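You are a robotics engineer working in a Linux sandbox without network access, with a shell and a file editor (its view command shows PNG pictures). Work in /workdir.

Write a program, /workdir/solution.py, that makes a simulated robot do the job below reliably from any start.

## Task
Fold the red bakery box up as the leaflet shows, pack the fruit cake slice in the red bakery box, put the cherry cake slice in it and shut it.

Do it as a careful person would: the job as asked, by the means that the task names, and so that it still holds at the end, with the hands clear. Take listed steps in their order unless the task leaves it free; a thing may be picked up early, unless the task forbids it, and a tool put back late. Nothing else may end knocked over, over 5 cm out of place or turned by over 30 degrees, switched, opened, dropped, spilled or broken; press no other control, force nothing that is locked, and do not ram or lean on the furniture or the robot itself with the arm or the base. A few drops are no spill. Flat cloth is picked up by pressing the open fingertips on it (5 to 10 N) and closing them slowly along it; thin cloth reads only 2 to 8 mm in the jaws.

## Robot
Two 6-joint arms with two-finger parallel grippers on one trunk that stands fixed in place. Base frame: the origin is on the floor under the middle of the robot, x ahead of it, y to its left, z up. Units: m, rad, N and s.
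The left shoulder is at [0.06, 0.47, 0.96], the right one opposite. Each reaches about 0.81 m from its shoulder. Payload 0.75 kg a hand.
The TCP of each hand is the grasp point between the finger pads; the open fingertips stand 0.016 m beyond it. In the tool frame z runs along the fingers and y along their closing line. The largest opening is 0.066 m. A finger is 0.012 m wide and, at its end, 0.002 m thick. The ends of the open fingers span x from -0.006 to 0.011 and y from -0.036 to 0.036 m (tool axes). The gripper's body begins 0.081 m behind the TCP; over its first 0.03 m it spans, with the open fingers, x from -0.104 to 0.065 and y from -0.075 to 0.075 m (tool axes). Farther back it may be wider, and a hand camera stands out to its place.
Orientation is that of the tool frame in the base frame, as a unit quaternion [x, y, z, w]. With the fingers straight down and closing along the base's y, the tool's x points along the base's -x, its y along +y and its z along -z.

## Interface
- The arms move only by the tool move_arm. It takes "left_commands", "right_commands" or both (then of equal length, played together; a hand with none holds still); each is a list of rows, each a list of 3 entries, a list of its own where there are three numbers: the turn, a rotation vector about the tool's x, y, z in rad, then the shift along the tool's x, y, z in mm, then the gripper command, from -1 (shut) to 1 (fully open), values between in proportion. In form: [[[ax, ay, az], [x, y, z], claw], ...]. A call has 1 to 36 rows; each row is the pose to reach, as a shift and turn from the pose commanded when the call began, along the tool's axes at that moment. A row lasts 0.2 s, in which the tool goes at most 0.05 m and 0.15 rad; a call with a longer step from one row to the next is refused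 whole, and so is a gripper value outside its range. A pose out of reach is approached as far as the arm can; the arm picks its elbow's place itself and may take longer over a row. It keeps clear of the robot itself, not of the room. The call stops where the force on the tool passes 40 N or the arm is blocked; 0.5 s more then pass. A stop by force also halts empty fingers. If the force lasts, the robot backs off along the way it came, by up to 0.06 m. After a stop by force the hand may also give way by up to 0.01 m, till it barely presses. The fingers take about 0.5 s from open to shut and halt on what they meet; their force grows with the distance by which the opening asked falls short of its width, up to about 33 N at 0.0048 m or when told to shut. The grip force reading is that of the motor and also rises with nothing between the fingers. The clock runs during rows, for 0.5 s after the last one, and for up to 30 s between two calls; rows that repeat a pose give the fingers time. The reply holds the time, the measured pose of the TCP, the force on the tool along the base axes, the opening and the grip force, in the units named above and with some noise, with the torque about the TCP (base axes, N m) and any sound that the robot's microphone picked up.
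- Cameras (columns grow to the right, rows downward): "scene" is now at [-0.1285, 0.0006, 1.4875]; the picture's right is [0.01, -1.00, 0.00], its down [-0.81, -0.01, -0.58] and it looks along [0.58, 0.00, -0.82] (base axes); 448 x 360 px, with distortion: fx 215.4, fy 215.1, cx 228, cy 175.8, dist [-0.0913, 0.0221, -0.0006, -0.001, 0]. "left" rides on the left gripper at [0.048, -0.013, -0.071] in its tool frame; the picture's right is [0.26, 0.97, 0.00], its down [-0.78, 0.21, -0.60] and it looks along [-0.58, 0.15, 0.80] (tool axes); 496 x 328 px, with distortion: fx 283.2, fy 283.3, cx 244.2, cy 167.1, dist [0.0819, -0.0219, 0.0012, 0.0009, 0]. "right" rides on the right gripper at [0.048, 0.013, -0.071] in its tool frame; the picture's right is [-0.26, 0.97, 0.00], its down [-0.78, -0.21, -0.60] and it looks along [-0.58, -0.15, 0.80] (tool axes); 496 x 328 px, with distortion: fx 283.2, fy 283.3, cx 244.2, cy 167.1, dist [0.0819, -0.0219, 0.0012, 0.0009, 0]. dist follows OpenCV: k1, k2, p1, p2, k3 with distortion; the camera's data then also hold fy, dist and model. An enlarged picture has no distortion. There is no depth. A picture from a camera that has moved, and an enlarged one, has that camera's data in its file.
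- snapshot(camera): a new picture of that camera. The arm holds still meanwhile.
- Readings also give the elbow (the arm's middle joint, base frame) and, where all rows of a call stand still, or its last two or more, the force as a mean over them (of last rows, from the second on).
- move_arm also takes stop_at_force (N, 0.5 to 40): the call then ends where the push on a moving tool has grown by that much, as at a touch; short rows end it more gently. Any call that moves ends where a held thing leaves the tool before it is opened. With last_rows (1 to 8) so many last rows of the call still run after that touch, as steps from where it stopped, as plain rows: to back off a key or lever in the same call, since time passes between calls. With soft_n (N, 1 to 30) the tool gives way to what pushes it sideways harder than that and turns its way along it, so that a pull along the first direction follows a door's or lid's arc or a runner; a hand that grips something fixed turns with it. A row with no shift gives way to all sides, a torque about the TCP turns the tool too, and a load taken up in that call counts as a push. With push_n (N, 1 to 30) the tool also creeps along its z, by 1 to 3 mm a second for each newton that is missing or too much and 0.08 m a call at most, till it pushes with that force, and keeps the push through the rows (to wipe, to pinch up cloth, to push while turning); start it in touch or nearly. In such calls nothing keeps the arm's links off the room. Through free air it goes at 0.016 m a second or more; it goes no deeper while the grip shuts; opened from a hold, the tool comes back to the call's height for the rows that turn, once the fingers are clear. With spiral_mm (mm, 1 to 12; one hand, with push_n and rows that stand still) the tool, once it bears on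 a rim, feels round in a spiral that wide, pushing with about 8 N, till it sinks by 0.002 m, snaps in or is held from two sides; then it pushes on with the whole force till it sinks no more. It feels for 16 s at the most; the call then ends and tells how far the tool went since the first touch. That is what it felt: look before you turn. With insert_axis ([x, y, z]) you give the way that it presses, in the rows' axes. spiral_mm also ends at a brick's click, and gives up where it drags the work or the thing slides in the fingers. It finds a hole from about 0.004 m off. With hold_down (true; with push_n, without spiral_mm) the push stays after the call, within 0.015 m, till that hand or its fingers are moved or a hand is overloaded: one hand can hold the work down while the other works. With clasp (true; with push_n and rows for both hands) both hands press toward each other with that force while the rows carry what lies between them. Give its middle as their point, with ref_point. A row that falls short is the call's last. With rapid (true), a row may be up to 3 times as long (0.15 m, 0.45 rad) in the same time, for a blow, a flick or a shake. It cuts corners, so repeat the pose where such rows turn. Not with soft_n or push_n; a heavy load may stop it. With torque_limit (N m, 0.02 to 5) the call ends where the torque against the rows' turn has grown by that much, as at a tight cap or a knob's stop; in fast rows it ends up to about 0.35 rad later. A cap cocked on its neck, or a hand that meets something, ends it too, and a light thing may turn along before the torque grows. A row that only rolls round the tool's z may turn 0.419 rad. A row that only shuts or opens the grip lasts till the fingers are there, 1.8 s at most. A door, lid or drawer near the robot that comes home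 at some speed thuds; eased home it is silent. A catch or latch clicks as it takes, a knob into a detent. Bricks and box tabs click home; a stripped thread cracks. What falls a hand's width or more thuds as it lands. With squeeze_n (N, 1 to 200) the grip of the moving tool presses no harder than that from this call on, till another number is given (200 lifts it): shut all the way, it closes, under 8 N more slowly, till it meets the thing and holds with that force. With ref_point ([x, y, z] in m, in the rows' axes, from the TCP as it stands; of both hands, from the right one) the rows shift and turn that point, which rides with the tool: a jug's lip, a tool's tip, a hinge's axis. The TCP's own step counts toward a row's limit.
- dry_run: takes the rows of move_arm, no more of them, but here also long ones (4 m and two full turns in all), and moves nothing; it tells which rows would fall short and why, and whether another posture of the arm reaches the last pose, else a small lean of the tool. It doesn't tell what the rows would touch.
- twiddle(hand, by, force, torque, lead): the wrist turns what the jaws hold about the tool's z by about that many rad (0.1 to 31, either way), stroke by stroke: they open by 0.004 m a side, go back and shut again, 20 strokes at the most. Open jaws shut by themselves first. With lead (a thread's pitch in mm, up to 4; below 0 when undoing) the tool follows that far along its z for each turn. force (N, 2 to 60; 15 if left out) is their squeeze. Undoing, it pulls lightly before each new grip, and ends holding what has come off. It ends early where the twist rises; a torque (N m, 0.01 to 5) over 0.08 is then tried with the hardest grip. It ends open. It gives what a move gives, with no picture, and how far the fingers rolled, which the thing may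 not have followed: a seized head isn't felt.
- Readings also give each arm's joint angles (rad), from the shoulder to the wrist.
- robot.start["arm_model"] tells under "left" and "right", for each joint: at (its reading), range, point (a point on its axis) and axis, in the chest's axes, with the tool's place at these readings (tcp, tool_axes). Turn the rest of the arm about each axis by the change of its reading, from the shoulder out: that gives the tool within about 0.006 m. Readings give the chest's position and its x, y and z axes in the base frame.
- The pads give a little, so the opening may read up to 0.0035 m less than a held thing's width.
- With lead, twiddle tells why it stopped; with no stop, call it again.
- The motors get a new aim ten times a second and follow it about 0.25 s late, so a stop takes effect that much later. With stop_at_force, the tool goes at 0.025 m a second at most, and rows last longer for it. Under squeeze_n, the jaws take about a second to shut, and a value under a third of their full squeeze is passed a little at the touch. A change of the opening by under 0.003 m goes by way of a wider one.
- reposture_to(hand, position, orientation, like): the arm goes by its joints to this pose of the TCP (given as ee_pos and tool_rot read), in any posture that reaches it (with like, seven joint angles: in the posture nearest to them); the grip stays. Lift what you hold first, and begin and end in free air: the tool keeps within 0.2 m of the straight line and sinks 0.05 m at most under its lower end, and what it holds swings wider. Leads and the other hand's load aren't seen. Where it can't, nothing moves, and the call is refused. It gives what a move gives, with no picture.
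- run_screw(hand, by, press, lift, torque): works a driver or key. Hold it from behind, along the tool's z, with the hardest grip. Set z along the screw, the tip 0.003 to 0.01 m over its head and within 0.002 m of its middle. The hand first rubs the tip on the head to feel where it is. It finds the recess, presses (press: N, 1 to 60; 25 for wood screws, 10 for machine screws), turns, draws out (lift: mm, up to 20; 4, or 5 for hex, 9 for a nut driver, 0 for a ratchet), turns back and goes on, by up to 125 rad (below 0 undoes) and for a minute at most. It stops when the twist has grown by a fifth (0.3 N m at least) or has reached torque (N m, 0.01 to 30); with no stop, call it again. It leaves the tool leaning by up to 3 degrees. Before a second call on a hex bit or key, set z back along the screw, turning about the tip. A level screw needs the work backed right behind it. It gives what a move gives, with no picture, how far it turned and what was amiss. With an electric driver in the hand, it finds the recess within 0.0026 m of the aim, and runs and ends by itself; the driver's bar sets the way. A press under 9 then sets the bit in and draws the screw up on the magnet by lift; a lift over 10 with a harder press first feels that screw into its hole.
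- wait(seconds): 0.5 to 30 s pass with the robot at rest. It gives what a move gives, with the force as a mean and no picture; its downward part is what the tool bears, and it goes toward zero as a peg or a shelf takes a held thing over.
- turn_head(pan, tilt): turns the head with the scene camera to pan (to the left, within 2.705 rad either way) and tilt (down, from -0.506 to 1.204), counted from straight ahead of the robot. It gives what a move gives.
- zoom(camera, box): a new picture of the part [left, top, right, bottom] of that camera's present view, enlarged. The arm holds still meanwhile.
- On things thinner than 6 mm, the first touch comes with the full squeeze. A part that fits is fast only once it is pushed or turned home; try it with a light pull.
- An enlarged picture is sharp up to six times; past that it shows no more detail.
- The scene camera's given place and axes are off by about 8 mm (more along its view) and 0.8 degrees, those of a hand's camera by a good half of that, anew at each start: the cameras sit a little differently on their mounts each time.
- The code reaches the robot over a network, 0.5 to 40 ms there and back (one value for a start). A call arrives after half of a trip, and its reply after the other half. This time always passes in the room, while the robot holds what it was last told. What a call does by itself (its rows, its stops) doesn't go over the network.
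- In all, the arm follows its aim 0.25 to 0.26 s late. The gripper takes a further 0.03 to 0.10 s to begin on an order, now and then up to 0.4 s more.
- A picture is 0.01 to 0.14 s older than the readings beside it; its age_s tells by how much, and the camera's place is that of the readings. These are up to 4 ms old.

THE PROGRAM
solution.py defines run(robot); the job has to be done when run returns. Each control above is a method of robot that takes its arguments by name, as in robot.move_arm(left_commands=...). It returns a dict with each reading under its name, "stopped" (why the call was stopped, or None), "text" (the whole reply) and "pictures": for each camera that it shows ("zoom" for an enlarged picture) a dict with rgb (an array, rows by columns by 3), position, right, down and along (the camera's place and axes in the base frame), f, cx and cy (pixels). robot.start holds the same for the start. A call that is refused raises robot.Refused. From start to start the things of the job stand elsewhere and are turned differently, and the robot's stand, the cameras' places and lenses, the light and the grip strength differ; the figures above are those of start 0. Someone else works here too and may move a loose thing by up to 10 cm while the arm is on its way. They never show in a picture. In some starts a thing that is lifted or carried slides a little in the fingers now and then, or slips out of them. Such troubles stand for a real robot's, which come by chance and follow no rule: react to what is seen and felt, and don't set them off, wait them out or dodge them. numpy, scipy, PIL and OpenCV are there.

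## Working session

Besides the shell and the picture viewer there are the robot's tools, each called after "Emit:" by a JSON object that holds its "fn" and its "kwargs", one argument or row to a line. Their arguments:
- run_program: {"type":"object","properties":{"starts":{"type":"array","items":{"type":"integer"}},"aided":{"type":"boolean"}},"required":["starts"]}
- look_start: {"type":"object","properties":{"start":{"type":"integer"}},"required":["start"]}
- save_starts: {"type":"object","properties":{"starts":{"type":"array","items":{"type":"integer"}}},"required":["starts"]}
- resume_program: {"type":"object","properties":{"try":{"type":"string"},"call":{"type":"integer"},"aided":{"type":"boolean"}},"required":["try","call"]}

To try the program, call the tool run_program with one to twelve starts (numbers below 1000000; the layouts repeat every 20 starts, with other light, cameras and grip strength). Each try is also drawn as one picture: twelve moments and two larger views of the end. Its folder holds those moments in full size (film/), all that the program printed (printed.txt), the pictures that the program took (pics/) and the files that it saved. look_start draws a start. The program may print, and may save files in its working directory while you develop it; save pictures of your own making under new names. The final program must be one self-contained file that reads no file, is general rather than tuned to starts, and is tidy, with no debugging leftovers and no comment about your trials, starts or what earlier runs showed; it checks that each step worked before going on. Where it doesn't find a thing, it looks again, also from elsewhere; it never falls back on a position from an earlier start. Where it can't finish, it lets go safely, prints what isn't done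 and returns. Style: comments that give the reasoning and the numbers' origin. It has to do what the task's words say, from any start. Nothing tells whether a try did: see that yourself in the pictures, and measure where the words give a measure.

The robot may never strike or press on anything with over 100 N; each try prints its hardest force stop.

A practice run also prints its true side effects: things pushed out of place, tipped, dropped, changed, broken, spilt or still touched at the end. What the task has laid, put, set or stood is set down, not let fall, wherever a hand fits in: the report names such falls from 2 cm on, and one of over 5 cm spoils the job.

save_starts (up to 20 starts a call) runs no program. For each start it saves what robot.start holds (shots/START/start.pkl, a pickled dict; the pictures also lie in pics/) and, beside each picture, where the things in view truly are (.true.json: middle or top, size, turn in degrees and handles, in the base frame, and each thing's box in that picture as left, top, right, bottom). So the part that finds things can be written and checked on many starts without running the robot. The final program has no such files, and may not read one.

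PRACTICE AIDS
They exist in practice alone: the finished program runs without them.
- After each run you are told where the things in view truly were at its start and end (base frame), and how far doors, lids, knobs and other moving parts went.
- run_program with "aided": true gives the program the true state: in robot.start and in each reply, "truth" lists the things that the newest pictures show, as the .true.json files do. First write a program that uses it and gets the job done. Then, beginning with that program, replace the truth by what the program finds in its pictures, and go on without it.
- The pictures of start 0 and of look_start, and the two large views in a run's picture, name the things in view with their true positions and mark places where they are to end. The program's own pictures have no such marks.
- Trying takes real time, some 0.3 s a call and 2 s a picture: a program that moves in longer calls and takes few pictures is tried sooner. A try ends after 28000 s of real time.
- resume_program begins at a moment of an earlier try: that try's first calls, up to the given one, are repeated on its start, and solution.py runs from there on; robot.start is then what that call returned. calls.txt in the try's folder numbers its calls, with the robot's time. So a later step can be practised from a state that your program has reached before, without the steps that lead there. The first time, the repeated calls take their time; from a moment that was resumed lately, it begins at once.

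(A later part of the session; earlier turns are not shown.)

Emit:
{"fn": "run_program", "kwargs": {
  "starts": [132,133,134,135,136,137,138,139,140,141,143,148]
}}

```text
start 132: the program ran to its end; ended at 709 s after 540 calls; force stops 1, the hardest at 40 N; side effects: none; picture: runs/115_start132/film.png
truly, at the start (base frame, m): red bakery box middle [0.441, 0.203, 0.741], turned 39.0 degrees; fruit cake slice middle [0.522, -0.102, 0.76], turned -60.0 degrees; red bakery box inside top [0.44, 0.204, 0.743], turned 39.0 degrees; cherry cake slice middle [0.602, -0.061, 0.76], turned -67.0 degrees; red bakery box back wall middle [0.378, 0.28, 0.741], turned to -0.0 degrees (shut 90.0, open 0.0); red bakery box right back ear middle [0.457, 0.344, 0.741], turned to 0.0 degrees (shut 90.0, open 0.0); red bakery box lid middle [0.318, 0.354, 0.741], turned to 0.0 degrees (shut 90.0, open 0.0); red bakery box right side middle [0.52, 0.268, 0.741], turned to -0.0 degrees (shut 90.0, open 0.0); red bakery box right lid wing middle [0.387, 0.414, 0.741], turned to 0.0 degrees (shut 90.0, open 0.0); red bakery box leaflet middle [0.629, 0.394, 0.873], turned -58.0 degrees; red bakery box left back ear middle [0.299, 0.216, 0.741], turned to 0.0 degrees (shut 90.0, open 0.0); red bakery box left lid wing middle [0.245, 0.298, 0.741], turned to 0.0 degrees (shut 90.0, open 0.0); red bakery box left side middle [0.361, 0.138, 0.741], turned to -0.0 degrees (shut 90.0, open 0.0); red bakery box lid flap middle [0.261, 0.423, 0.741], turned to 0.0 degrees (shut 90.0, open 0.0); red bakery box front wall middle [0.504, 0.126, 0.741], turned to -0.0 degrees (shut 90.0, open 0.0); red bakery box right front ear middle [0.583, 0.19, 0.741], turned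 to -0.0 degrees (shut 90.0, open 0.0)
truly, at the end (base frame, m): red bakery box middle [0.357, 0.032, 0.741], turned -2.0 degrees; red bakery box leaflet middle [0.629, 0.394, 0.873], turned -58.0 degrees; red bakery box back wall middle [0.36, 0.107, 0.767], turned to 87.6 degrees (shut 90.0, open 0.0)
truly, parts that move: red bakery box back wall turns from 90 (shut) to 0 (open) degrees: -0 at the start, -0.6 to 91.3 on the way, 87.6 at the end; red bakery box right back ear turns from 90 (shut) to 0 (open) degrees: 0 at the start, -2.9 to 159.1 on the way, 90.1 at the end; red bakery box lid turns from 90 (shut) to 0 (open) degrees: 0 at the start, -0.9 to 92 on the way, 92 at the end; red bakery box right side turns from 90 (shut) to 0 (open) degrees: -0 at the start, -0 to 135.9 on the way, 89.4 at the end; red bakery box right lid wing turns from 90 (shut) to 0 (open) degrees: 0 at the start, 0 to 172 on the way, 100 at the end; red bakery box left back ear turns from 90 (shut) to 0 (open) degrees: 0 at the start, -8.6 to 158.9 on the way, 90.1 at the end; red bakery box left lid wing turns from 90 (shut) to 0 (open) degrees: 0 at the start, 0 to 172 on the way, 100.3 at the end; red bakery box left side turns from 90 (shut) to 0 (open) degrees: -0 at the start, -0 to 138.8 on the way, 89.4 at the end
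Done: finding the box
raising sideR: stopped in row 4 (left hand): the force on the tool passed its limit at 40 N
Done: raising sideR
Done: raising sideL
Done: folding front earR
Done: folding front earL
Done: raising the front wall
Done: locking the front wall
Done: folding back earR
Done: folding back earL
Done: raising the back wall
Done: creasing the lid
Done: folding wingR
Done: folding wingL
Done: folding the flap
Done: packing the fruit cake slice
Done: packing the cherry cake slice
Done: shutting the box

start 133: the program ran to its end; ended at 710 s after 540 calls; force stops 2, the hardest at 40 N; side effects: none; picture: runs/115_start133/film.png
truly, at the start (base frame, m): red bakery box middle [0.422, 0.218, 0.741], turned 63.0 degrees; fruit cake slice middle [0.517, -0.119, 0.76], turned -27.0 degrees; red bakery box inside top [0.421, 0.219, 0.743], turned 63.0 degrees; cherry cake slice middle [0.562, -0.042, 0.76], turned -34.0 degrees; red bakery box right side middle [0.469, 0.309, 0.741], turned to -0.0 degrees (shut 90.0, open 0.0); red bakery box leaflet middle [0.669, 0.343, 0.873], turned -46.0 degrees; red bakery box right back ear middle [0.381, 0.355, 0.741], turned to 0.0 degrees (shut 90.0, open 0.0); red bakery box right front ear middle [0.558, 0.263, 0.741], turned to -0.0 degrees (shut 90.0, open 0.0); red bakery box back wall middle [0.334, 0.264, 0.741], turned to -0.0 degrees (shut 90.0, open 0.0); red bakery box right lid wing middle [0.289, 0.39, 0.741], turned to 0.0 degrees (shut 90.0, open 0.0); red bakery box front wall middle [0.511, 0.173, 0.741], turned to -0.0 degrees (shut 90.0, open 0.0); red bakery box lid middle [0.25, 0.308, 0.741], turned to 0.0 degrees (shut 90.0, open 0.0); red bakery box left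 side middle [0.375, 0.128, 0.741], turned to -0.0 degrees (shut 90.0, open 0.0); red bakery box wall top middle [0.537, 0.159, 0.741], turned to -0.0 degrees (shut 90.0, open 0.0); red bakery box left back ear middle [0.287, 0.173, 0.741], turned to 0.0 degrees (shut 90.0, open 0.0); red bakery box left front ear middle [0.464, 0.082, 0.741], turned to -0.0 degrees (shut 90.0, open 0.0)
truly, at the end (base frame, m): red bakery box leaflet middle [0.669, 0.343, 0.873], turned -46.0 degrees; red bakery box back wall middle [0.355, 0.107, 0.767], turned to 88.2 degrees (shut 90.0, open 0.0)
truly, parts that move: red bakery box right side turns from 90 (shut) to 0 (open) degrees: -0 at the start, -0 to 139.2 on the way, 90.7 at the end; red bakery box right back ear turns from 90 (shut) to 0 (open) degrees: 0 at the start, -9.4 to 160.5 on the way, 89.6 at the end; red bakery box right front ear turns from 90 (shut) to 0 (open) degrees: -0 at the start, -9.5 to 137.9 on the way, 89.6 at the end; red bakery box back wall turns from 90 (shut) to 0 (open) degrees: -0 at the start, -1 to 91.3 on the way, 88.2 at the end; red bakery box right lid wing turns from 90 (shut) to 0 (open) degrees: 0 at the start, 0 to 172 on the way, 96.3 at the end; red bakery box front wall turns from 90 (shut) to 0 (open) degrees: -0 at the start, -0 to 90.5 on the way, 89.5 at the end; red bakery box lid turns from 90 (shut) to 0 (open) degrees: 0 at the start, -0.7 to 92.4 on the way, 92.4 at the end; red bakery box left side turns from 90 (shut) to 0 (open) degrees: -0 at the start, -0 to 138.3 on the way, 89.3 at the end
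Done: finding the box
raising sideR: stopped in row 2 (left hand): the force on the tool passed its limit at 40 N
raising sideR: stopped in row 1 (left hand): the force on the tool passed its limit at 40 N
Done: raising sideR
Done: raising sideL
Done: folding front earR
Done: folding front earL
Done: raising the front wall
Done: locking the front wall
Done: folding back earR
Done: folding back earL
Done: raising the back wall
Done: creasing the lid
Done: folding wingR
Done: folding wingL
Done: folding the flap
Done: packing the fruit cake slice
Done: packing the cherry cake slice
Done: shutting the box

start 134: the program ran to its end; ended at 4 s after 4 calls; force stops 0; side effects: none; picture: runs/115_start134/film.png
truly, at the start (base frame, m): red bakery box middle [0.427, 0.15, 0.741], turned 67.0 degrees; fruit cake slice middle [0.538, -0.122, 0.76], turned -38.0 degrees; red bakery box inside top [0.425, 0.15, 0.743], turned 67.0 degrees; cherry cake slice middle [0.597, -0.054, 0.76], turned -45.0 degrees; red bakery box back wall middle [0.335, 0.189, 0.741], turned to -0.0 degrees (shut 90.0, open 0.0); red bakery box lid middle [0.248, 0.226, 0.741], turned to 0.0 degrees (shut 90.0, open 0.0); red bakery box left back ear middle [0.295, 0.095, 0.741], turned to 0.0 degrees (shut 90.0, open 0.0); red bakery box left lid wing middle [0.209, 0.144, 0.741], turned to 0.0 degrees (shut 90.0, open 0.0); red bakery box right back ear middle [0.376, 0.283, 0.741], turned to 0.0 degrees (shut 90.0, open 0.0); red bakery box right lid wing middle [0.281, 0.312, 0.741], turned to 0.0 degrees (shut 90.0, open 0.0); red bakery box left side middle [0.386, 0.056, 0.741], turned to -0.0 degrees (shut 90.0, open 0.0); red bakery box right side middle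 [0.467, 0.244, 0.741], turned to -0.0 degrees (shut 90.0, open 0.0); red bakery box front wall middle [0.518, 0.11, 0.741], turned to -0.0 degrees (shut 90.0, open 0.0); red bakery box left front ear middle [0.478, 0.017, 0.741], turned to -0.0 degrees (shut 90.0, open 0.0); red bakery box wall top middle [0.545, 0.099, 0.741], turned to -0.0 degrees (shut 90.0, open 0.0); red bakery box right front ear middle [0.559, 0.204, 0.741], turned to -0.0 degrees (shut 90.0, open 0.0)
truly, at the end (base frame, m): red bakery box middle [0.427, 0.15, 0.741], turned 67.0 degrees; fruit cake slice middle [0.538, -0.122, 0.76], turned -38.0 degrees; red bakery box inside top [0.425, 0.15, 0.743], turned 67.0 degrees; cherry cake slice middle [0.597, -0.054, 0.76], turned -45.0 degrees; red bakery box right back ear middle [0.376, 0.283, 0.741], turned to 0.0 degrees (shut 90.0, open 0.0); red bakery box right lid wing middle [0.281, 0.312, 0.741], turned to 0.0 degrees (shut 90.0, open 0.0); red bakery box right side middle [0.467, 0.244, 0.741], turned to -0.0 degrees (shut 90.0, open 0.0); red bakery box back wall middle [0.335, 0.189, 0.741], turned to -0.0 degrees (shut 90.0, open 0.0); red bakery box lid middle [0.248, 0.226, 0.741], turned to 0.0 degrees (shut 90.0, open 0.0); red bakery box leaflet middle [0.687, 0.325, 0.873], turned -42.0 degrees; red bakery box right front ear middle [0.559, 0.204, 0.741], turned to -0.0 degrees (shut 90.0, open 0.0)
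truly, parts that move: red bakery box back wall turns from 90 (shut) to 0 (open) degrees: -0 at the start, -0 to -0 on the way, -0 at the end; red bakery box lid turns from 90 (shut) to 0 (open) degrees: 0 at the start, 0 to 0 on the way, 0 at the end; red bakery box left back ear turns from 90 (shut) to 0 (open) degrees: 0 at the start, 0 to 0 on the way, 0 at the end; red bakery box left lid wing turns from 90 (shut) to 0 (open) degrees: 0 at the start, 0 to 0 on the way, 0 at the end; red bakery box right back ear turns from 90 (shut) to 0 (open) degrees: 0 at the start, 0 to 0 on the way, 0 at the end; red bakery box right lid wing turns from 90 (shut) to 0 (open) degrees: 0 at the start, 0 to 0 on the way, 0 at the end; red bakery box left side turns from 90 (shut) to 0 (open) degrees: -0 at the start, -0 to -0 on the way, -0 at the end; red bakery box right side turns from 90 (shut) to 0 (open) degrees: -0 at the start, -0 to -0 on the way, -0 at the end
finding the box: the table is not in view
finding the box: the table is not in view
finding the box: the table is not in view
Not done: finding the box (the table is not in view); nor raising sideR, raising sideL, folding front earR, folding front earL, raising the front wall, locking the front wall, folding back earR, folding back earL, raising the back wall, creasing the lid, folding wingR, folding wingL, folding the flap, packing the fruit cake slice, packing the cherry cake slice, shutting the box

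start 135: the program ran to its end; ended at 703 s after 513 calls; force stops 1, the hardest at 40 N; side effects: none; picture: runs/115_start135/film.png
truly, at the start (base frame, m): red bakery box middle [0.395, 0.181, 0.741], turned 17.0 degrees; fruit cake slice middle [0.488, -0.145, 0.76], turned -52.0 degrees; red bakery box inside top [0.395, 0.183, 0.743], turned 17.0 degrees; cherry cake slice middle [0.562, -0.093, 0.76], turned -59.0 degrees; red bakery box left side middle [0.298, 0.151, 0.741], turned to -0.0 degrees (shut 90.0, open 0.0); red bakery box left front ear middle [0.327, 0.056, 0.741], turned to -0.0 degrees (shut 90.0, open 0.0); red bakery box front wall middle [0.424, 0.085, 0.741], turned to -0.0 degrees (shut 90.0, open 0.0); red bakery box left back ear middle [0.269, 0.246, 0.741], turned to 0.0 degrees (shut 90.0, open 0.0); red bakery box wall top middle [0.433, 0.058, 0.741], turned to -0.0 degrees (shut 90.0, open 0.0); red bakery box back wall middle [0.366, 0.276, 0.741], turned to -0.0 degrees (shut 90.0, open 0.0); red bakery box inner wall middle [0.441, 0.031, 0.741], turned to 0.0 degrees (shut 90.0, open 0.0); red bakery box right side middle [0.493, 0.211, 0.741], turned to -0.0 degrees (shut 90.0, open 0.0); red bakery box right front ear middle [0.522, 0.115, 0.741], turned to -0.0 degrees (shut 90.0, open 0.0); red bakery box right back ear middle [0.464, 0.306, 0.741], turned to 0.0 degrees (shut 90.0, open 0.0); red bakery box left lid wing middle [0.25, 0.343, 0.741], turned to 0.0 degrees (shut 90.0, open 0.0); red bakery box lid middle [0.339, 0.367, 0.741], turned to 0.0 degrees (shut 90.0, open 0.0)
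truly, at the end (base frame, m): red bakery box leaflet middle [0.62, 0.419, 0.873], turned -41.0 degrees; red bakery box back wall middle [0.357, 0.103, 0.767], turned to 87.7 degrees (shut 90.0, open 0.0)
truly, parts that move: red bakery box left side turns from 90 (shut) to 0 (open) degrees: -0 at the start, -0 to 134.8 on the way, 89.5 at the end; red bakery box left front ear turns from 90 (shut) to 0 (open) degrees: -0 at the start, -1.3 to 138.1 on the way, 89.6 at the end; red bakery box front wall turns from 90 (shut) to 0 (open) degrees: -0 at the start, -0.2 to 90.6 on the way, 89.5 at the end; red bakery box left back ear turns from 90 (shut) to 0 (open) degrees: 0 at the start, -1.3 to 159 on the way, 89.4 at the end; red bakery box wall top turns from 90 (shut) to 0 (open) degrees: -0 at the start, -0.1 to 93.7 on the way, 81.7 at the end; red bakery box back wall turns from 90 (shut) to 0 (open) degrees: -0 at the start, -1 to 91.3 on the way, 87.7 at the end; red bakery box inner wall turns from 90 (shut) to 0 (open) degrees: 0 at the start, 0 to 107.2 on the way, 97.4 at the end; red bakery box right side turns from 90 (shut) to 0 (open) degrees: -0 at the start, -0 to 135.6 on the way, 91.1 at the end
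Done: finding the box
Done: raising sideR
Done: raising sideL
Done: folding front earR
Done: folding front earL
raising the front wall: stopped in row 2 (right hand): the force on the tool passed its limit at 40 N
Done: raising the front wall
Done: locking the front wall
Done: folding back earR
Done: folding back earL
Done: raising the back wall
Done: creasing the lid
Done: folding wingR
Done: folding wingL
Done: folding the flap
Done: packing the fruit cake slice
Done: packing the cherry cake slice
Done: shutting the box

start 136: the program ran to its end; ended at 655 s after 467 calls; force stops 0; side effects: none; picture: runs/115_start136/film.png
truly, at the start (base frame, m): red bakery box middle [0.475, 0.191, 0.741], turned 64.0 degrees; fruit cake slice middle [0.572, -0.128, 0.76], turned -53.0 degrees; red bakery box inside top [0.473, 0.192, 0.743], turned 64.0 degrees; cherry cake slice middle [0.647, -0.078, 0.76], turned -60.0 degrees; red bakery box left back ear middle [0.341, 0.143, 0.741], turned to 0.0 degrees (shut 90.0, open 0.0); red bakery box left lid wing middle [0.257, 0.195, 0.741], turned to 0.0 degrees (shut 90.0, open 0.0); red bakery box back wall middle [0.385, 0.235, 0.741], turned to -0.0 degrees (shut 90.0, open 0.0); red bakery box lid middle [0.3, 0.276, 0.741], turned to 0.0 degrees (shut 90.0, open 0.0); red bakery box left side middle [0.43, 0.099, 0.741], turned to -0.0 degrees (shut 90.0, open 0.0); red bakery box lid flap middle [0.219, 0.315, 0.741], turned to 0.0 degrees (shut 90.0, open 0.0); red bakery box right back ear middle [0.43, 0.326, 0.741], turned to 0.0 degrees (shut 90.0, open 0.0); red bakery box right lid wing middle [0.337, 0.36, 0.741], turned to 0.0 degrees (shut 90.0, open 0.0); red bakery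 box left front ear middle [0.52, 0.055, 0.741], turned to -0.0 degrees (shut 90.0, open 0.0); red bakery box right side middle [0.52, 0.283, 0.741], turned to -0.0 degrees (shut 90.0, open 0.0); red bakery box front wall middle [0.564, 0.147, 0.741], turned to -0.0 degrees (shut 90.0, open 0.0); red bakery box wall top middle [0.59, 0.135, 0.741], turned to -0.0 degrees (shut 90.0, open 0.0)
truly, at the end (base frame, m): red bakery box back wall middle [0.361, 0.104, 0.767], turned to 89.0 degrees (shut 90.0, open 0.0); red bakery box leaflet middle [0.711, 0.312, 0.873], turned -40.0 degrees
truly, parts that move: red bakery box left back ear turns from 90 (shut) to 0 (open) degrees: 0 at the start, -1.3 to 155.5 on the way, 89.5 at the end; red bakery box left lid wing turns from 90 (shut) to 0 (open) degrees: 0 at the start, 0 to 172 on the way, 100.1 at the end; red bakery box back wall turns from 90 (shut) to 0 (open) degrees: -0 at the start, -0.5 to 91.3 on the way, 89 at the end; red bakery box lid turns from 90 (shut) to 0 (open) degrees: 0 at the start, -0.8 to 91.5 on the way, 91.5 at the end; red bakery box left side turns from 90 (shut) to 0 (open) degrees: -0 at the start, -0 to 134.5 on the way, 89.3 at the end; red bakery box lid flap turns from 90 (shut) to 0 (open) degrees: 0 at the start, -9.7 to 116.6 on the way, 88.5 at the end; red bakery box right back ear turns from 90 (shut) to 0 (open) degrees: 0 at the start, -12.4 to 159.4 on the way, 90.2 at the end; red bakery box right lid wing turns from 90 (shut) to 0 (open) degrees: 0 at the start, 0 to 171 on the way, 99.4 at the end
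Done: finding the box
Done: raising sideR
Done: raising sideL
Done: folding front earR
Done: folding front earL
Done: raising the front wall
Done: locking the front wall
Done: folding back earR
Done: folding back earL
Done: raising the back wall
Done: creasing the lid
Done: folding wingR
Done: folding wingL
Done: folding the flap
Done: packing the fruit cake slice
Done: packing the cherry cake slice
Done: shutting the box

start 137: the program ran to its end; ended at 625 s after 439 calls; force stops 0; side effects: none; picture: runs/115_start137/film.png
truly, at the start (base frame, m): red bakery box middle [0.473, -0.006, 0.741], turned 9.0 degrees; fruit cake slice middle [0.355, -0.317, 0.76], turned -94.0 degrees; red bakery box inside top [0.473, -0.005, 0.743], turned 9.0 degrees; cherry cake slice middle [0.444, -0.328, 0.76], turned -101.0 degrees; red bakery box left side middle [0.372, -0.022, 0.741], turned to -0.0 degrees (shut 90.0, open 0.0); red bakery box left back ear middle [0.357, 0.076, 0.741], turned to 0.0 degrees (shut 90.0, open 0.0); red bakery box left front ear middle [0.388, -0.121, 0.741], turned to -0.0 degrees (shut 90.0, open 0.0); serving board middle [0.4, -0.323, 0.745], turned -97.0 degrees; red bakery box left lid wing middle [0.353, 0.175, 0.741], turned to 0.0 degrees (shut 90.0, open 0.0); red bakery box back wall middle [0.458, 0.092, 0.741], turned to -0.0 degrees (shut 90.0, open 0.0); red bakery box front wall middle [0.489, -0.105, 0.741], turned to -0.0 degrees (shut 90.0, open 0.0); red bakery box wall top middle [0.493, -0.134, 0.741], turned to -0.0 degrees (shut 90.0, open 0.0); red bakery box lid middle [0.444, 0.186, 0.741], turned to 0.0 degrees (shut 90.0, open 0.0); red bakery box inner wall middle [0.498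, -0.162, 0.741], turned to 0.0 degrees (shut 90.0, open 0.0); red bakery box right side middle [0.574, 0.009, 0.741], turned to -0.0 degrees (shut 90.0, open 0.0); red bakery box right back ear middle [0.559, 0.107, 0.741], turned to 0.0 degrees (shut 90.0, open 0.0)
truly, at the end (base frame, m): red bakery box middle [0.373, 0.059, 0.741], turned 7.0 degrees; serving board middle [0.4, -0.323, 0.745], turned -97.0 degrees; red bakery box back wall middle [0.364, 0.134, 0.767], turned to 87.5 degrees (shut 90.0, open 0.0)
truly, parts that move: red bakery box left side turns from 90 (shut) to 0 (open) degrees: -0 at the start, -0 to 137.6 on the way, 89.3 at the end; red bakery box left back ear turns from 90 (shut) to 0 (open) degrees: 0 at the start, -6.1 to 156.1 on the way, 89.8 at the end; red bakery box left front ear turns from 90 (shut) to 0 (open) degrees: -0 at the start, -6.2 to 133.4 on the way, 89.6 at the end; red bakery box left lid wing turns from 90 (shut) to 0 (open) degrees: 0 at the start, 0 to 164.9 on the way, 92.3 at the end; red bakery box back wall turns from 90 (shut) to 0 (open) degrees: -0 at the start, -0.4 to 90.7 on the way, 87.5 at the end; red bakery box front wall turns from 90 (shut) to 0 (open) degrees: -0 at the start, -0.1 to 90.5 on the way, 89.5 at the end; red bakery box wall top turns from 90 (shut) to 0 (open) degrees: -0 at the start, -0.1 to 99.8 on the way, 83.2 at the end; red bakery box lid turns from 90 (shut) to 0 (open) degrees: 0 at the start, -0.7 to 91.7 on the way, 91.7 at the end
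Done: finding the box
Done: raising sideL
Done: raising sideR
Done: folding front earR
Done: folding front earL
Done: raising the front wall
Done: locking the front wall
Done: folding back earR
Done: folding back earL
Done: raising the back wall
Done: creasing the lid
Done: folding wingR
Done: folding wingL
Done: folding the flap
Done: packing the fruit cake slice
Done: packing the cherry cake slice
Done: shutting the box

start 138: the program ran to its end; ended at 634 s after 521 calls; force stops 2, the hardest at 40 N; side effects: none; picture: runs/115_start138/film.png
truly, at the start (base frame, m): red bakery box middle [0.366, 0.154, 0.741], turned 19.0 degrees; fruit cake slice middle [0.493, -0.087, 0.76], turned -44.0 degrees; red bakery box inside top [0.365, 0.156, 0.743], turned 19.0 degrees; cherry cake slice middle [0.559, -0.026, 0.76], turned -51.0 degrees; red bakery box left front ear middle [0.302, 0.026, 0.741], turned to -0.0 degrees (shut 90.0, open 0.0); red bakery box inner wall middle [0.417, 0.005, 0.741], turned to 0.0 degrees (shut 90.0, open 0.0); red bakery box wall top middle [0.408, 0.032, 0.741], turned to -0.0 degrees (shut 90.0, open 0.0); red bakery box front wall middle [0.398, 0.06, 0.741], turned to -0.0 degrees (shut 90.0, open 0.0); serving board middle [0.526, -0.056, 0.745], turned -47.0 degrees; red bakery box right back ear middle [0.43, 0.281, 0.741], turned to 0.0 degrees (shut 90.0, open 0.0); red bakery box right lid wing middle [0.389, 0.37, 0.741], turned to 0.0 degrees (shut 90.0, open 0.0); red bakery box back wall middle [0.334, 0.248, 0.741], turned to -0.0 degrees (shut 90.0, open 0.0); red bakery box right side middle [0.463, 0.187, 0.741], turned to -0.0 degrees (shut 90.0, open 0.0); red bakery box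 lid middle [0.303, 0.338, 0.741], turned to 0.0 degrees (shut 90.0, open 0.0); red bakery box left side middle [0.269, 0.121, 0.741], turned to -0.0 degrees (shut 90.0, open 0.0); red bakery box right front ear middle [0.495, 0.092, 0.741], turned to -0.0 degrees (shut 90.0, open 0.0)
truly, at the end (base frame, m): red bakery box middle [0.349, 0.134, 0.742], turned 4.0 degrees; fruit cake slice middle [0.495, -0.088, 0.76], turned -44.0 degrees; red bakery box inside top [0.349, 0.135, 0.743], turned 4.0 degrees; cherry cake slice middle [0.561, -0.027, 0.76], turned -51.0 degrees; red bakery box lid flap middle [0.329, 0.417, 0.741], turned to 0.0 degrees (shut 90.0, open 0.0); red bakery box lid middle [0.336, 0.328, 0.741], turned to 0.0 degrees (shut 90.0, open 0.0); red bakery box right lid wing middle [0.426, 0.337, 0.742], turned to 0.1 degrees (shut 90.0, open 0.0); red bakery box right back ear middle [0.425, 0.239, 0.766], turned to -0.8 degrees (shut 90.0, open 0.0); red bakery box left lid wing middle [0.244, 0.324, 0.742], turned to 0.1 degrees (shut 90.0, open 0.0); red bakery box left back ear middle [0.259, 0.227, 0.766], turned to -0.3 degrees (shut 90.0, open 0.0); red bakery box back wall middle [0.342, 0.233, 0.742], turned to -0.0 degrees (shut 90.0, open 0.0); red bakery box leaflet middle [0.662, 0.428, 0.873], turned -36.0 degrees; red bakery box right side middle [0.431, 0.14, 0.767], turned to 77.1 degrees (shut 90.0, open 0.0)
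truly, parts that move: red bakery box left front ear turns from 90 (shut) to 0 (open) degrees: -0 at the start, -8.5 to 136.9 on the way, 79.2 at the end; red bakery box inner wall turns from 90 (shut) to 0 (open) degrees: 0 at the start, -1.1 to 12.8 on the way, 2.2 at the end; red bakery box wall top turns from 90 (shut) to 0 (open) degrees: -0 at the start, -0.1 to 93.7 on the way, 52.1 at the end; red bakery box front wall turns from 90 (shut) to 0 (open) degrees: -0 at the start, -0.1 to 69.5 on the way, 38.2 at the end; red bakery box right back ear turns from 90 (shut) to 0 (open) degrees: 0 at the start, -1.3 to 0.1 on the way, -0.8 at the end; red bakery box right lid wing turns from 90 (shut) to 0 (open) degrees: 0 at the start, 0 to 0.1 on the way, 0.1 at the end; red bakery box back wall turns from 90 (shut) to 0 (open) degrees: -0 at the start, -0.1 to 0.2 on the way, -0 at the end; red bakery box right side turns from 90 (shut) to 0 (open) degrees: -0 at the start, -0 to 134.9 on the way, 77.1 at the end
Done: finding the box
Done: raising sideR
raising sideL: stopped in row 2 (left hand): the force on the tool passed its limit at 40 N
Done: raising sideL
Done: folding front earR
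Done: folding front earL
Not done: raising the front wall (it did not take); nor locking the front wall, folding back earR, folding back earL, raising the back wall, creasing the lid, folding wingR, folding wingL, folding the flap, packing the fruit cake slice, packing the cherry cake slice, shutting the box

start 139: the program ran to its end; ended at 737 s after 535 calls; force stops 1, the hardest at 40 N; side effects: none; picture: runs/115_start139/film.png
truly, at the start (base frame, m): red bakery box middle [0.437, 0.033, 0.741], turned -15.0 degrees; fruit cake slice middle [0.436, -0.326, 0.76], turned -80.0 degrees; red bakery box inside top [0.438, 0.035, 0.743], turned -15.0 degrees; cherry cake slice middle [0.526, -0.316, 0.76], turned -87.0 degrees; serving board middle [0.481, -0.321, 0.745], turned -83.0 degrees; red bakery box inner wall middle [0.396, -0.118, 0.741], turned to 0.0 degrees (shut 90.0, open 0.0); red bakery box left side middle [0.338, 0.06, 0.741], turned to -0.0 degrees (shut 90.0, open 0.0); red bakery box left front ear middle [0.312, -0.037, 0.741], turned to -0.0 degrees (shut 90.0, open 0.0); red bakery box wall top middle [0.403, -0.091, 0.741], turned to -0.0 degrees (shut 90.0, open 0.0); red bakery box front wall middle [0.411, -0.063, 0.741], turned to -0.0 degrees (shut 90.0, open 0.0); red bakery box left back ear middle [0.365, 0.156, 0.741], turned to 0.0 degrees (shut 90.0, open 0.0); red bakery box right front ear middle [0.509, -0.09, 0.741], turned to -0.0 degrees (shut 90.0, open 0.0); red bakery box back wall middle [0.463, 0.13, 0.741], turned to -0.0 degrees (shut 90.0, open 0.0); red bakery box right side middle [0.536, 0.006, 0.741], turned to -0.0 degrees (shut 90.0, open 0.0); red bakery box right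 back ear middle [0.561, 0.102, 0.741], turned to 0.0 degrees (shut 90.0, open 0.0); red bakery box left lid wing middle [0.4, 0.248, 0.741], turned to 0.0 degrees (shut 90.0, open 0.0)
truly, at the end (base frame, m): serving board middle [0.481, -0.321, 0.745], turned -83.0 degrees; red bakery box back wall middle [0.389, 0.104, 0.767], turned to 87.7 degrees (shut 90.0, open 0.0)
truly, parts that move: red bakery box inner wall turns from 90 (shut) to 0 (open) degrees: 0 at the start, 0 to 107.8 on the way, 96.4 at the end; red bakery box left side turns from 90 (shut) to 0 (open) degrees: -0 at the start, -0 to 138.5 on the way, 89.5 at the end; red bakery box left front ear turns from 90 (shut) to 0 (open) degrees: -0 at the start, -8 to 134.7 on the way, 89.7 at the end; red bakery box wall top turns from 90 (shut) to 0 (open) degrees: -0 at the start, -0.1 to 98.2 on the way, 82.7 at the end; red bakery box front wall turns from 90 (shut) to 0 (open) degrees: -0 at the start, -9.6 to 90.5 on the way, 89.5 at the end; red bakery box left back ear turns from 90 (shut) to 0 (open) degrees: 0 at the start, -7.9 to 155.4 on the way, 89.8 at the end; red bakery box right front ear turns from 90 (shut) to 0 (open) degrees: -0 at the start, -2.2 to 136 on the way, 89.6 at the end; red bakery box back wall turns from 90 (shut) to 0 (open) degrees: -0 at the start, -1.1 to 91.4 on the way, 87.7 at the end
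Done: finding the box
Done: raising sideL
Done: raising sideR
Done: folding front earR
folding front earL: stopped in row 7 (right hand): the force on the tool passed its limit at 40 N
Done: folding front earL
Done: raising the front wall
Done: locking the front wall
Done: folding back earR
Done: folding back earL
Done: raising the back wall
Done: creasing the lid
Done: folding wingR
Done: folding wingL
Done: folding the flap
Done: packing the fruit cake slice
Done: packing the cherry cake slice
Done: shutting the box

start 140: the program ran to its end; ended at 671 s after 490 calls; force stops 0; side effects: none; picture: runs/115_start140/film.png
truly, at the start (base frame, m): red bakery box middle [0.351, 0.151, 0.741], turned 32.0 degrees; fruit cake slice middle [0.536, -0.107, 0.76], turned -56.0 degrees; red bakery box inside top [0.35, 0.153, 0.743], turned 32.0 degrees; cherry cake slice middle [0.613, -0.061, 0.76], turned -63.0 degrees; red bakery box right back ear middle [0.385, 0.289, 0.741], turned to 0.0 degrees (shut 90.0, open 0.0); red bakery box right side middle [0.438, 0.205, 0.741], turned to -0.0 degrees (shut 90.0, open 0.0); red bakery box back wall middle [0.298, 0.236, 0.741], turned to -0.0 degrees (shut 90.0, open 0.0); red bakery box right lid wing middle [0.324, 0.367, 0.741], turned to 0.0 degrees (shut 90.0, open 0.0); red bakery box lid middle [0.248, 0.316, 0.741], turned to 0.0 degrees (shut 90.0, open 0.0); red bakery box right front ear middle [0.49, 0.12, 0.741], turned to -0.0 degrees (shut 90.0, open 0.0); red bakery box front wall middle [0.404, 0.067, 0.741], turned to -0.0 degrees (shut 90.0, open 0.0); red bakery box leaflet middle [0.633, 0.433, 0.873], turned -33.0 degrees; red bakery box left back ear middle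 [0.212, 0.182, 0.741], turned to 0.0 degrees (shut 90.0, open 0.0); red bakery box left side middle [0.264, 0.097, 0.741], turned to -0.0 degrees (shut 90.0, open 0.0); red bakery box wall top middle [0.419, 0.042, 0.741], turned to -0.0 degrees (shut 90.0, open 0.0); red bakery box lid flap middle [0.201, 0.393, 0.741], turned to 0.0 degrees (shut 90.0, open 0.0)
truly, at the end (base frame, m): red bakery box leaflet middle [0.633, 0.433, 0.873], turned -33.0 degrees; red bakery box back wall middle [0.357, 0.108, 0.767], turned to 89.7 degrees (shut 90.0, open 0.0)
truly, parts that move: red bakery box right back ear turns from 90 (shut) to 0 (open) degrees: 0 at the start, -9.3 to 159.1 on the way, 89.6 at the end; red bakery box right side turns from 90 (shut) to 0 (open) degrees: -0 at the start, -0 to 139.1 on the way, 91.1 at the end; red bakery box back wall turns from 90 (shut) to 0 (open) degrees: -0 at the start, -1 to 91.3 on the way, 89.7 at the end; red bakery box right lid wing turns from 90 (shut) to 0 (open) degrees: 0 at the start, 0 to 172 on the way, 100 at the end; red bakery box lid turns from 90 (shut) to 0 (open) degrees: 0 at the start, -0.9 to 90.9 on the way, 90.9 at the end; red bakery box right front ear turns from 90 (shut) to 0 (open) degrees: -0 at the start, -9.4 to 138.1 on the way, 89.6 at the end; red bakery box front wall turns from 90 (shut) to 0 (open) degrees: -0 at the start, -0 to 90.6 on the way, 89.5 at the end; red bakery box left back ear turns from 90 (shut) to 0 (open) degrees: 0 at the start, -3.7 to 148.3 on the way, 89.6 at the end
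Done: finding the box
Done: raising sideR
Done: raising sideL
Done: folding front earR
Done: folding front earL
Done: raising the front wall
Done: locking the front wall
Done: folding back earR
Done: folding back earL
Done: raising the back wall
Done: creasing the lid
Done: folding wingR
Done: folding wingL
Done: folding the flap
Done: packing the fruit cake slice
Done: packing the cherry cake slice
Done: shutting the box

start 141: the program ran to its end; ended at 759 s after 548 calls; force stops 1, the hardest at 40 N; side effects: none; picture: runs/115_start141/film.png
truly, at the start (base frame, m): red bakery box middle [0.359, 0.229, 0.741], turned 59.0 degrees; fruit cake slice middle [0.481, -0.058, 0.76], turned -54.0 degrees; red bakery box inside top [0.357, 0.229, 0.743], turned 59.0 degrees; cherry cake slice middle [0.556, -0.009, 0.76], turned -61.0 degrees; red bakery box right side middle [0.412, 0.316, 0.741], turned to -0.0 degrees (shut 90.0, open 0.0); red bakery box right back ear middle [0.327, 0.367, 0.741], turned to 0.0 degrees (shut 90.0, open 0.0); red bakery box back wall middle [0.274, 0.281, 0.741], turned to -0.0 degrees (shut 90.0, open 0.0); red bakery box right front ear middle [0.497, 0.264, 0.741], turned to -0.0 degrees (shut 90.0, open 0.0); red bakery box leaflet middle [0.536, 0.493, 0.873], turned -48.0 degrees; red bakery box left front ear middle [0.391, 0.089, 0.741], turned to -0.0 degrees (shut 90.0, open 0.0); serving board middle [0.519, -0.034, 0.745], turned -57.0 degrees; red bakery box front wall middle [0.444, 0.177, 0.741], turned to -0.0 degrees (shut 90.0, open 0.0); red bakery box right lid wing middle [0.238, 0.409, 0.741], turned to 0.0 degrees (shut 90.0, open 0.0); red bakery box wall top middle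 [0.469, 0.162, 0.741], turned to -0.0 degrees (shut 90.0, open 0.0); red bakery box lid middle [0.193, 0.33, 0.741], turned to 0.0 degrees (shut 90.0, open 0.0); red bakery box left side middle [0.305, 0.141, 0.741], turned to -0.0 degrees (shut 90.0, open 0.0)
truly, at the end (base frame, m): red bakery box leaflet middle [0.536, 0.493, 0.873], turned -48.0 degrees; red bakery box back wall middle [0.351, 0.146, 0.767], turned to 87.6 degrees (shut 90.0, open 0.0); red bakery box lid middle [0.355, 0.078, 0.792], turned to 92.8 degrees (shut 90.0, open 0.0)
truly, parts that move: red bakery box right side turns from 90 (shut) to 0 (open) degrees: -0 at the start, -0 to 140.9 on the way, 90.6 at the end; red bakery box right back ear turns from 90 (shut) to 0 (open) degrees: 0 at the start, -13 to 160.6 on the way, 89.9 at the end; red bakery box back wall turns from 90 (shut) to 0 (open) degrees: -0 at the start, -0.9 to 90.8 on the way, 87.6 at the end; red bakery box right front ear turns from 90 (shut) to 0 (open) degrees: -0 at the start, -13 to 135.7 on the way, 89.6 at the end; red bakery box left front ear turns from 90 (shut) to 0 (open) degrees: -0 at the start, -16.5 to 133.4 on the way, 89.6 at the end; red bakery box front wall turns from 90 (shut) to 0 (open) degrees: -0 at the start, -0.1 to 90.6 on the way, 89.5 at the end; red bakery box right lid wing turns from 90 (shut) to 0 (open) degrees: 0 at the start, 0 to 172 on the way, 99.9 at the end; red bakery box wall top turns from 90 (shut) to 0 (open) degrees: -0 at the start, -0 to 96.4 on the way, 84.5 at the end
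Done: finding the box
Done: raising sideR
Done: raising sideL
Done: folding front earR
Done: folding front earL
raising the front wall: stopped in row 16 (right hand): the force on the tool passed its limit at 40 N
Done: raising the front wall
Done: locking the front wall
Done: folding back earR
Done: folding back earL
Done: raising the back wall
Done: creasing the lid
Done: folding wingR
Done: folding wingL
Done: folding the flap
Done: packing the fruit cake slice
Done: packing the cherry cake slice
Done: shutting the box

start 143: the program ran to its end; ended at 716 s after 531 calls; force stops 0; side effects: none; picture: runs/115_start143/film.png
truly, at the start (base frame, m): red bakery box middle [0.408, 0.216, 0.741], turned 56.0 degrees; fruit cake slice middle [0.512, -0.055, 0.76], turned -64.0 degrees; red bakery box inside top [0.407, 0.217, 0.743], turned 56.0 degrees; cherry cake slice middle [0.595, -0.02, 0.76], turned -71.0 degrees; red bakery box leaflet middle [0.633, 0.41, 0.873], turned -38.0 degrees; red bakery box right side middle [0.465, 0.3, 0.741], turned to -0.0 degrees (shut 90.0, open 0.0); red bakery box right back ear middle [0.383, 0.356, 0.741], turned to 0.0 degrees (shut 90.0, open 0.0); red bakery box left front ear middle [0.434, 0.075, 0.741], turned to -0.0 degrees (shut 90.0, open 0.0); red bakery box back wall middle [0.325, 0.272, 0.741], turned to -0.0 degrees (shut 90.0, open 0.0); red bakery box left side middle [0.351, 0.131, 0.741], turned to -0.0 degrees (shut 90.0, open 0.0); red bakery box right front ear middle [0.548, 0.244, 0.741], turned to -0.0 degrees (shut 90.0, open 0.0); red bakery box right lid wing middle [0.296, 0.402, 0.741], turned to 0.0 degrees (shut 90.0, open 0.0); serving board middle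 [0.554, -0.037, 0.745], turned -67.0 degrees; red bakery box front wall middle [0.491, 0.16, 0.741], turned to -0.0 degrees (shut 90.0, open 0.0); red bakery box lid middle [0.247, 0.324, 0.741], turned to 0.0 degrees (shut 90.0, open 0.0); red bakery box wall top middle [0.515, 0.144, 0.741], turned to -0.0 degrees (shut 90.0, open 0.0)
truly, at the end (base frame, m): red bakery box leaflet middle [0.633, 0.41, 0.873], turned -38.0 degrees; red bakery box back wall middle [0.37, 0.102, 0.767], turned to 89.4 degrees (shut 90.0, open 0.0)
truly, parts that move: red bakery box right side turns from 90 (shut) to 0 (open) degrees: -0 at the start, -0 to 140.7 on the way, 89.4 at the end; red bakery box right back ear turns from 90 (shut) to 0 (open) degrees: 0 at the start, -12.5 to 156.7 on the way, 89.6 at the end; red bakery box left front ear turns from 90 (shut) to 0 (open) degrees: -0 at the start, -14.4 to 134.5 on the way, 89.6 at the end; red bakery box back wall turns from 90 (shut) to 0 (open) degrees: -0 at the start, -0.9 to 91.2 on the way, 89.4 at the end; red bakery box left side turns from 90 (shut) to 0 (open) degrees: -0 at the start, -0 to 141.5 on the way, 89.4 at the end; red bakery box right front ear turns from 90 (shut) to 0 (open) degrees: -0 at the start, -12.5 to 138.3 on the way, 89.6 at the end; red bakery box right lid wing turns from 90 (shut) to 0 (open) degrees: 0 at the start, 0 to 172 on the way, 99.9 at the end; red bakery box front wall turns from 90 (shut) to 0 (open) degrees: -0 at the start, -0 to 90.5 on the way, 89.4 at the end
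Done: finding the box
Done: raising sideR
Done: raising sideL
Done: folding front earR
Done: folding front earL
raising the front wall: stopped in row 7 (right hand): the arm was blocked (hand on something outside); the commanded pose is now the measured one
Done: raising the front wall
Done: locking the front wall
Done: folding back earR
Done: folding back earL
Done: raising the back wall
Done: creasing the lid
Done: folding wingR
Done: folding wingL
Done: folding the flap
Done: packing the fruit cake slice
Done: packing the cherry cake slice
Done: shutting the box

start 148: the program ran to its end; ended at 617 s after 423 calls; force stops 0; side effects: none; picture: runs/115_start148/film.png
truly, at the start (base frame, m): red bakery box middle [0.335, 0.139, 0.741], turned 45.0 degrees; fruit cake slice middle [0.535, -0.081, 0.76], turned -59.0 degrees; red bakery box inside top [0.333, 0.14, 0.743], turned 45.0 degrees; cherry cake slice middle [0.615, -0.039, 0.76], turned -66.0 degrees; red bakery box right side middle [0.407, 0.21, 0.741], turned to -0.0 degrees (shut 90.0, open 0.0); red bakery box right back ear middle [0.337, 0.281, 0.741], turned to 0.0 degrees (shut 90.0, open 0.0); red bakery box back wall middle [0.264, 0.21, 0.741], turned to -0.0 degrees (shut 90.0, open 0.0); red bakery box right front ear middle [0.477, 0.139, 0.741], turned to -0.0 degrees (shut 90.0, open 0.0); red bakery box right lid wing middle [0.261, 0.343, 0.741], turned to 0.0 degrees (shut 90.0, open 0.0); red bakery box front wall middle [0.405, 0.068, 0.741], turned to -0.0 degrees (shut 90.0, open 0.0); red bakery box lid middle [0.198, 0.277, 0.741], turned to 0.0 degrees (shut 90.0, open 0.0); red bakery box wall top middle [0.425, 0.047, 0.741], turned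 to -0.0 degrees (shut 90.0, open 0.0); red bakery box left side middle [0.262, 0.067, 0.741], turned to -0.0 degrees (shut 90.0, open 0.0); red bakery box leaflet middle [0.61, 0.443, 0.873], turned -35.0 degrees; red bakery box inner wall middle [0.445, 0.027, 0.741], turned to 0.0 degrees (shut 90.0, open 0.0); red bakery box left front ear middle [0.332, -0.004, 0.741], turned to -0.0 degrees (shut 90.0, open 0.0)
truly, at the end (base frame, m): red bakery box middle [0.374, 0.098, 0.741], turned 4.0 degrees; fruit cake slice middle [0.535, -0.081, 0.76], turned -59.0 degrees; red bakery box inside top [0.374, 0.099, 0.743], turned 4.0 degrees; cherry cake slice middle [0.615, -0.039, 0.76], turned -66.0 degrees; red bakery box lid flap middle [0.36, 0.284, 0.917], turned to 0.8 degrees (shut 90.0, open 0.0); red bakery box lid middle [0.363, 0.241, 0.838], turned to 16.2 degrees (shut 90.0, open 0.0); red bakery box right lid wing middle [0.432, 0.231, 0.85], turned to 99.9 degrees (shut 90.0, open 0.0); red bakery box left lid wing middle [0.29, 0.22, 0.85], turned to 84.4 degrees (shut 90.0, open 0.0); red bakery box leaflet middle [0.61, 0.443, 0.873], turned -35.0 degrees; red bakery box back wall middle [0.367, 0.19, 0.76], turned to 44.9 degrees (shut 90.0, open 0.0); red bakery box right back ear middle [0.416, 0.171, 0.767], turned to 92.8 degrees (shut 90.0, open 0.0); red bakery box left back ear middle [0.32, 0.164, 0.768], turned to 90.7 degrees (shut 90.0, open 0.0); red bakery box right side middle [0.45, 0.104, 0.767], turned to 90.2 degrees (shut 90.0, open 0.0)
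truly, parts that move: red bakery box right side turns from 90 (shut) to 0 (open) degrees: -0 at the start, -0 to 140.4 on the way, 90.2 at the end; red bakery box right back ear turns from 90 (shut) to 0 (open) degrees: 0 at the start, -11.9 to 161.4 on the way, 92.8 at the end; red bakery box back wall turns from 90 (shut) to 0 (open) degrees: -0 at the start, -1 to 91 on the way, 44.9 at the end; red bakery box right front ear turns from 90 (shut) to 0 (open) degrees: -0 at the start, -11.9 to 137.9 on the way, 89.6 at the end; red bakery box right lid wing turns from 90 (shut) to 0 (open) degrees: 0 at the start, 0 to 172 on the way, 99.9 at the end; red bakery box front wall turns from 90 (shut) to 0 (open) degrees: -0 at the start, -0.1 to 90.5 on the way, 89.5 at the end; red bakery box lid turns from 90 (shut) to 0 (open) degrees: 0 at the start, -0.8 to 36.1 on the way, 16.2 at the end; red bakery box wall top turns from 90 (shut) to 0 (open) degrees: -0 at the start, -0 to 97.2 on the way, 82.5 at the end
Done: finding the box
Done: raising sideR
Done: raising sideL
Done: folding front earR
Done: folding front earL
Done: raising the front wall
Done: locking the front wall
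Done: folding back earR
Done: folding back earL
Done: raising the back wall
Done: creasing the lid
Done: folding wingR
Not done: folding wingL (it did not take); nor folding the flap, packing the fruit cake slice, packing the cherry cake slice, shutting the box
```

```bash
cd /workdir; sed -n 1,344p src/c_vision.py | sed -n '/^class TopView/,$p' | head -170
```

```text
class TopView:
    """A picture redrawn as seen from above, true to scale at one height, with its colours sorted.

    Columns run along the base's x and rows along its y. Colours are taken relative to the grey table, which
    removes exposure and colour cast. `hue` is about 0.06 on the card, 0.33 on the fruit cake, 0.54 on the board
    and 0.8 on the cherry cake."""

    def __init__(self, camera, low, high, scale, z=0.):
        self.low, self.scale, self.z = np.array(low, float), scale, z
        self.eye = (camera['position'] - UP * TABLE) * 1000
        self.xy = np.stack(np.meshgrid(*[np.arange(a, b, scale) for a, b in zip(low, high)]), -1)
        points = np.dstack([self.xy / 1000, np.full(self.xy.shape[:2], TABLE + z / 1000)])
        rgb = sample(smooth(camera['rgb'], .6), project(camera, points), 0) + 1
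        x_at_trunk = self.eye[0] + (self.xy[..., 0] - self.eye[0]) * (self.eye[2] - TRUNK_Z) / (self.eye[2] - z)
        rgb[(x_at_trunk < TRUNK_X + 6) | ((points - camera['position']) @ camera['along'] < .02)] = 1
        top = rgb.max(2)
        grey = (top < 1.35 * rgb.min(2)) & (top > 15)
        if not grey.any():
            raise Stuck('the table is not in view')
        self.rgb = rgb / np.median(rgb[grey & (top > .7 * np.percentile(top[grey], 75))], 0)
        r, g, b = self.rgb.transpose(2, 0, 1)
        self.level = self.rgb.max(2)
        self.tint = 1 - self.rgb.min(2) / self.level
        self.hue = (g - b) / np.maximum(r - b, .02)
        self.red = (self.tint > .33) & (self.hue < .24) & (r > g) & (self.level > .25)
        self.dark = (self.level < .62) & (self.tint < .25)
        self.warm = (self.tint > .25) & (self.hue > .24)
        self.card = self.red * 1. - ~(self.red | self.dark | self.warm)  # robot and cake may hide card

    def pixels(self, points):
        spread = (self.eye[2] - self.z) / (self.eye[2] - points[:, 2:])
        return (self.eye[:2] + (points[:, :2] - self.eye[:2]) * spread - self.low) / self.scale

    def cover(self, shapes, pose):
        mask = np.zeros(self.red.shape, np.uint8)
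        for points in shapes:
            fill_hull(mask, self.pixels(placed(points, pose)))
        return mask > 0

    def grown(self, mask, *steps):
        """A mask grown (or, below 0, shrunk) by these distances in turn."""
        for mm in steps:
            mask = (cv2.dilate if mm > 0 else cv2.erode)(mask.astype(np.uint8), disc(abs(mm) / self.scale)) > 0
        return mask

    def match(self, evidence, shapes, near):
        """The place where convex shapes, turned as in `near`, cover most evidence and have least around them."""
        corners = [self.pixels(placed(points, near)) for points in shapes]
        margin = 12 / self.scale + 2
        low = np.floor(np.vstack(corners).min(0) - margin)
        w, h = (np.vstack(corners).max(0) - low + margin + 1).astype(int)
        template = np.zeros((h, w), np.uint8)
        for pixels in corners:
            fill_hull(template, pixels - low)
        ring = self.grown(template, 12) & (template == 0)
        weights = (template - ring * min(1.5, template.sum() / ring.sum())).astype(np.float32)
        padded = np.pad(evidence.astype(np.float32), [(h // 2,) * 2, (w // 2,) * 2])
        _, score, _, (i, j) = cv2.minMaxLoc(cv2.matchTemplate(padded, weights, cv2.TM_CCORR))
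        shrink = (self.eye[2] - np.vstack(shapes)[:, 2].mean()) / (self.eye[2] - self.z)
        pose = np.r_[near[:2] + ([i - w // 2, j - h // 2] - low) * self.scale * shrink, near[2]]
        under = padded[j:j + h, i:i + w][template > 0]
        return score, pose, (under > 0).mean(), (under < 0).mean()

    def search(self, evidence, shapes, near, span, step):
        """The best pose within `span` degrees of `near`, and the shares of it that are borne out and belied."""
        for turns in (np.arange(-span, span + 1, step), np.linspace(-.7, .7, 7) * step):
            _, near, seen, belied = max((self.match(evidence, shapes, near + UP * turn) for turn in rad(turns)),
                                        key=lambda found: found[0])
        return near, seen, belied

    def find_box(self, angles, near, span):
        return self.search(self.card, card_polygons(angles), near, span, 6)

    def find_board(self):
        grey = (self.tint < .15) & ~self.dark
        return self.search(self.warm * 1. - grey, [cuboid(BOARD)], np.r_[self.xy.mean((0, 1)), 0], 90, 10)

    def cake(self, kind):
        """Above 0 where the colour is that of this slice, -1 where it is not, 0 on raisins, icing and the robot."""
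        _, g, b = self.rgb.transpose(2, 0, 1)
        if kind == 'fruit':
            own = 1. * ((self.tint > .3) & (self.hue > .18) & (self.hue < .44) & (self.level < 1))
        else:  # in a bright picture the board's light grain turns as yellow as the cake, but stays darker
            own = ((g - b > .15) & (self.hue > .64) & (self.level > .85)) * np.where(g > 1.12, 1, .3)
        return own - ((own == 0) & ~self.dark & (self.level > .5) & ((self.tint > .15) | (self.level < 1.1)))

    def hull(self, mask):
        return half_planes(cv2.approxPolyDP(cv2.convexHull(self.xy[mask].astype(np.float32)), 3, True)[:, 0])

    def find_table(self, known):
        """The table's outline: the grey patch that the known things lie on, without its narrow outgrowths."""
        grey = (self.tint < .15) & (self.level > .72) | self.grown(known, 8) & ~self.dark
        return self.hull(part_with(self.grown(grey, -32, 32), known))

    def find_leaflet(self, known):
        """The ground that the leaflet hides, found by the red pictures on it; None if it is not in view."""
        printed = self.grown(self.red & ~self.grown(known, 14), -4, 4)
        if printed.sum() * self.scale ** 2 < 800:
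            return None
        white = (self.level > 1.22) & (self.tint < .3) | (self.rgb[..., 2] > 1.08 * self.rgb[..., 0]) & (self.level > 1)
        paper = self.grown(white, -4, 4) & ~self.grown(known, 8)
        return self.hull(part_with(self.grown(printed, 70), printed) & (paper | self.grown(printed, 25)))


def part_with(mask, seed):
    """The connected part of a mask that holds most of the seed."""
    if not (seed & mask).any():
        raise Stuck('the table is not in view')
    labels = cv2.connectedComponents(mask.astype(np.uint8))[1]
    return labels == np.bincount(labels[seed & mask]).argmax()


def fit_slice(camera, pose, z):
    """Sharpens the pose of a slice that lies at height z by the change of colour across its edges.

    The camera is in the base frame (m). Gives the pose and the mean contrast along the two long top edges."""
    camera = seen_from(camera, rz(pose[2]), np.r_[pose[:2] / 1000, TABLE + z / 1000])
    colour, robot, half = np.log(smooth(camera['rgb'], .8) + 25), robot_mask(camera['rgb']), np.array(SLICE) / 2
    rows = []
    for axis, side in product((1, 0), (1, -1)):
        out, along = np.eye(3)[axis] * side, np.eye(3)[1 - axis]
        ticks = np.linspace(-.9, .9, 16 if axis else 8) * half[1 - axis]
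        for height in [SLICE[2]] + [0] * int(camera['position'] @ out > half[axis] + 25):
            rows += [(out * half[axis] + along * t + UP * height, along, out) for t in ticks]
    points, tangents, outward = np.array(rows).transpose(1, 0, 2)
    across = edge_normals(camera, points, tangents, outward)[1] * 1.5
    shifts = np.array(list(product(range(-14, 15, 2), range(-14, 15), rad(np.arange(-7.5, 8, 1.5)))))
    at = project(camera, np.array([placed(points, shift) for shift in shifts]))
    change = (sample(colour, at + across) - sample(colour, at - across)) * (sample(robot, at, 1) < .5)[..., None]
    # Averaging along stretches of four points cancels raisins and grain; the cap keeps one edge from ruling.
    contrast = np.minimum(norm(change.reshape(len(shifts), -1, 4, 3).mean(2), axis=2), .35)
    best = np.argmax(contrast.sum(1) - .002 * (shifts[:, :2] ** 2).sum(1))
    long_top = ((points[:, 2] > 0) & (outward[:, 1] != 0))[::4]
    return np.r_[placed(shifts[best], pose)[:2], pose[2] + shifts[best, 2]], contrast[best, long_top].mean()
```

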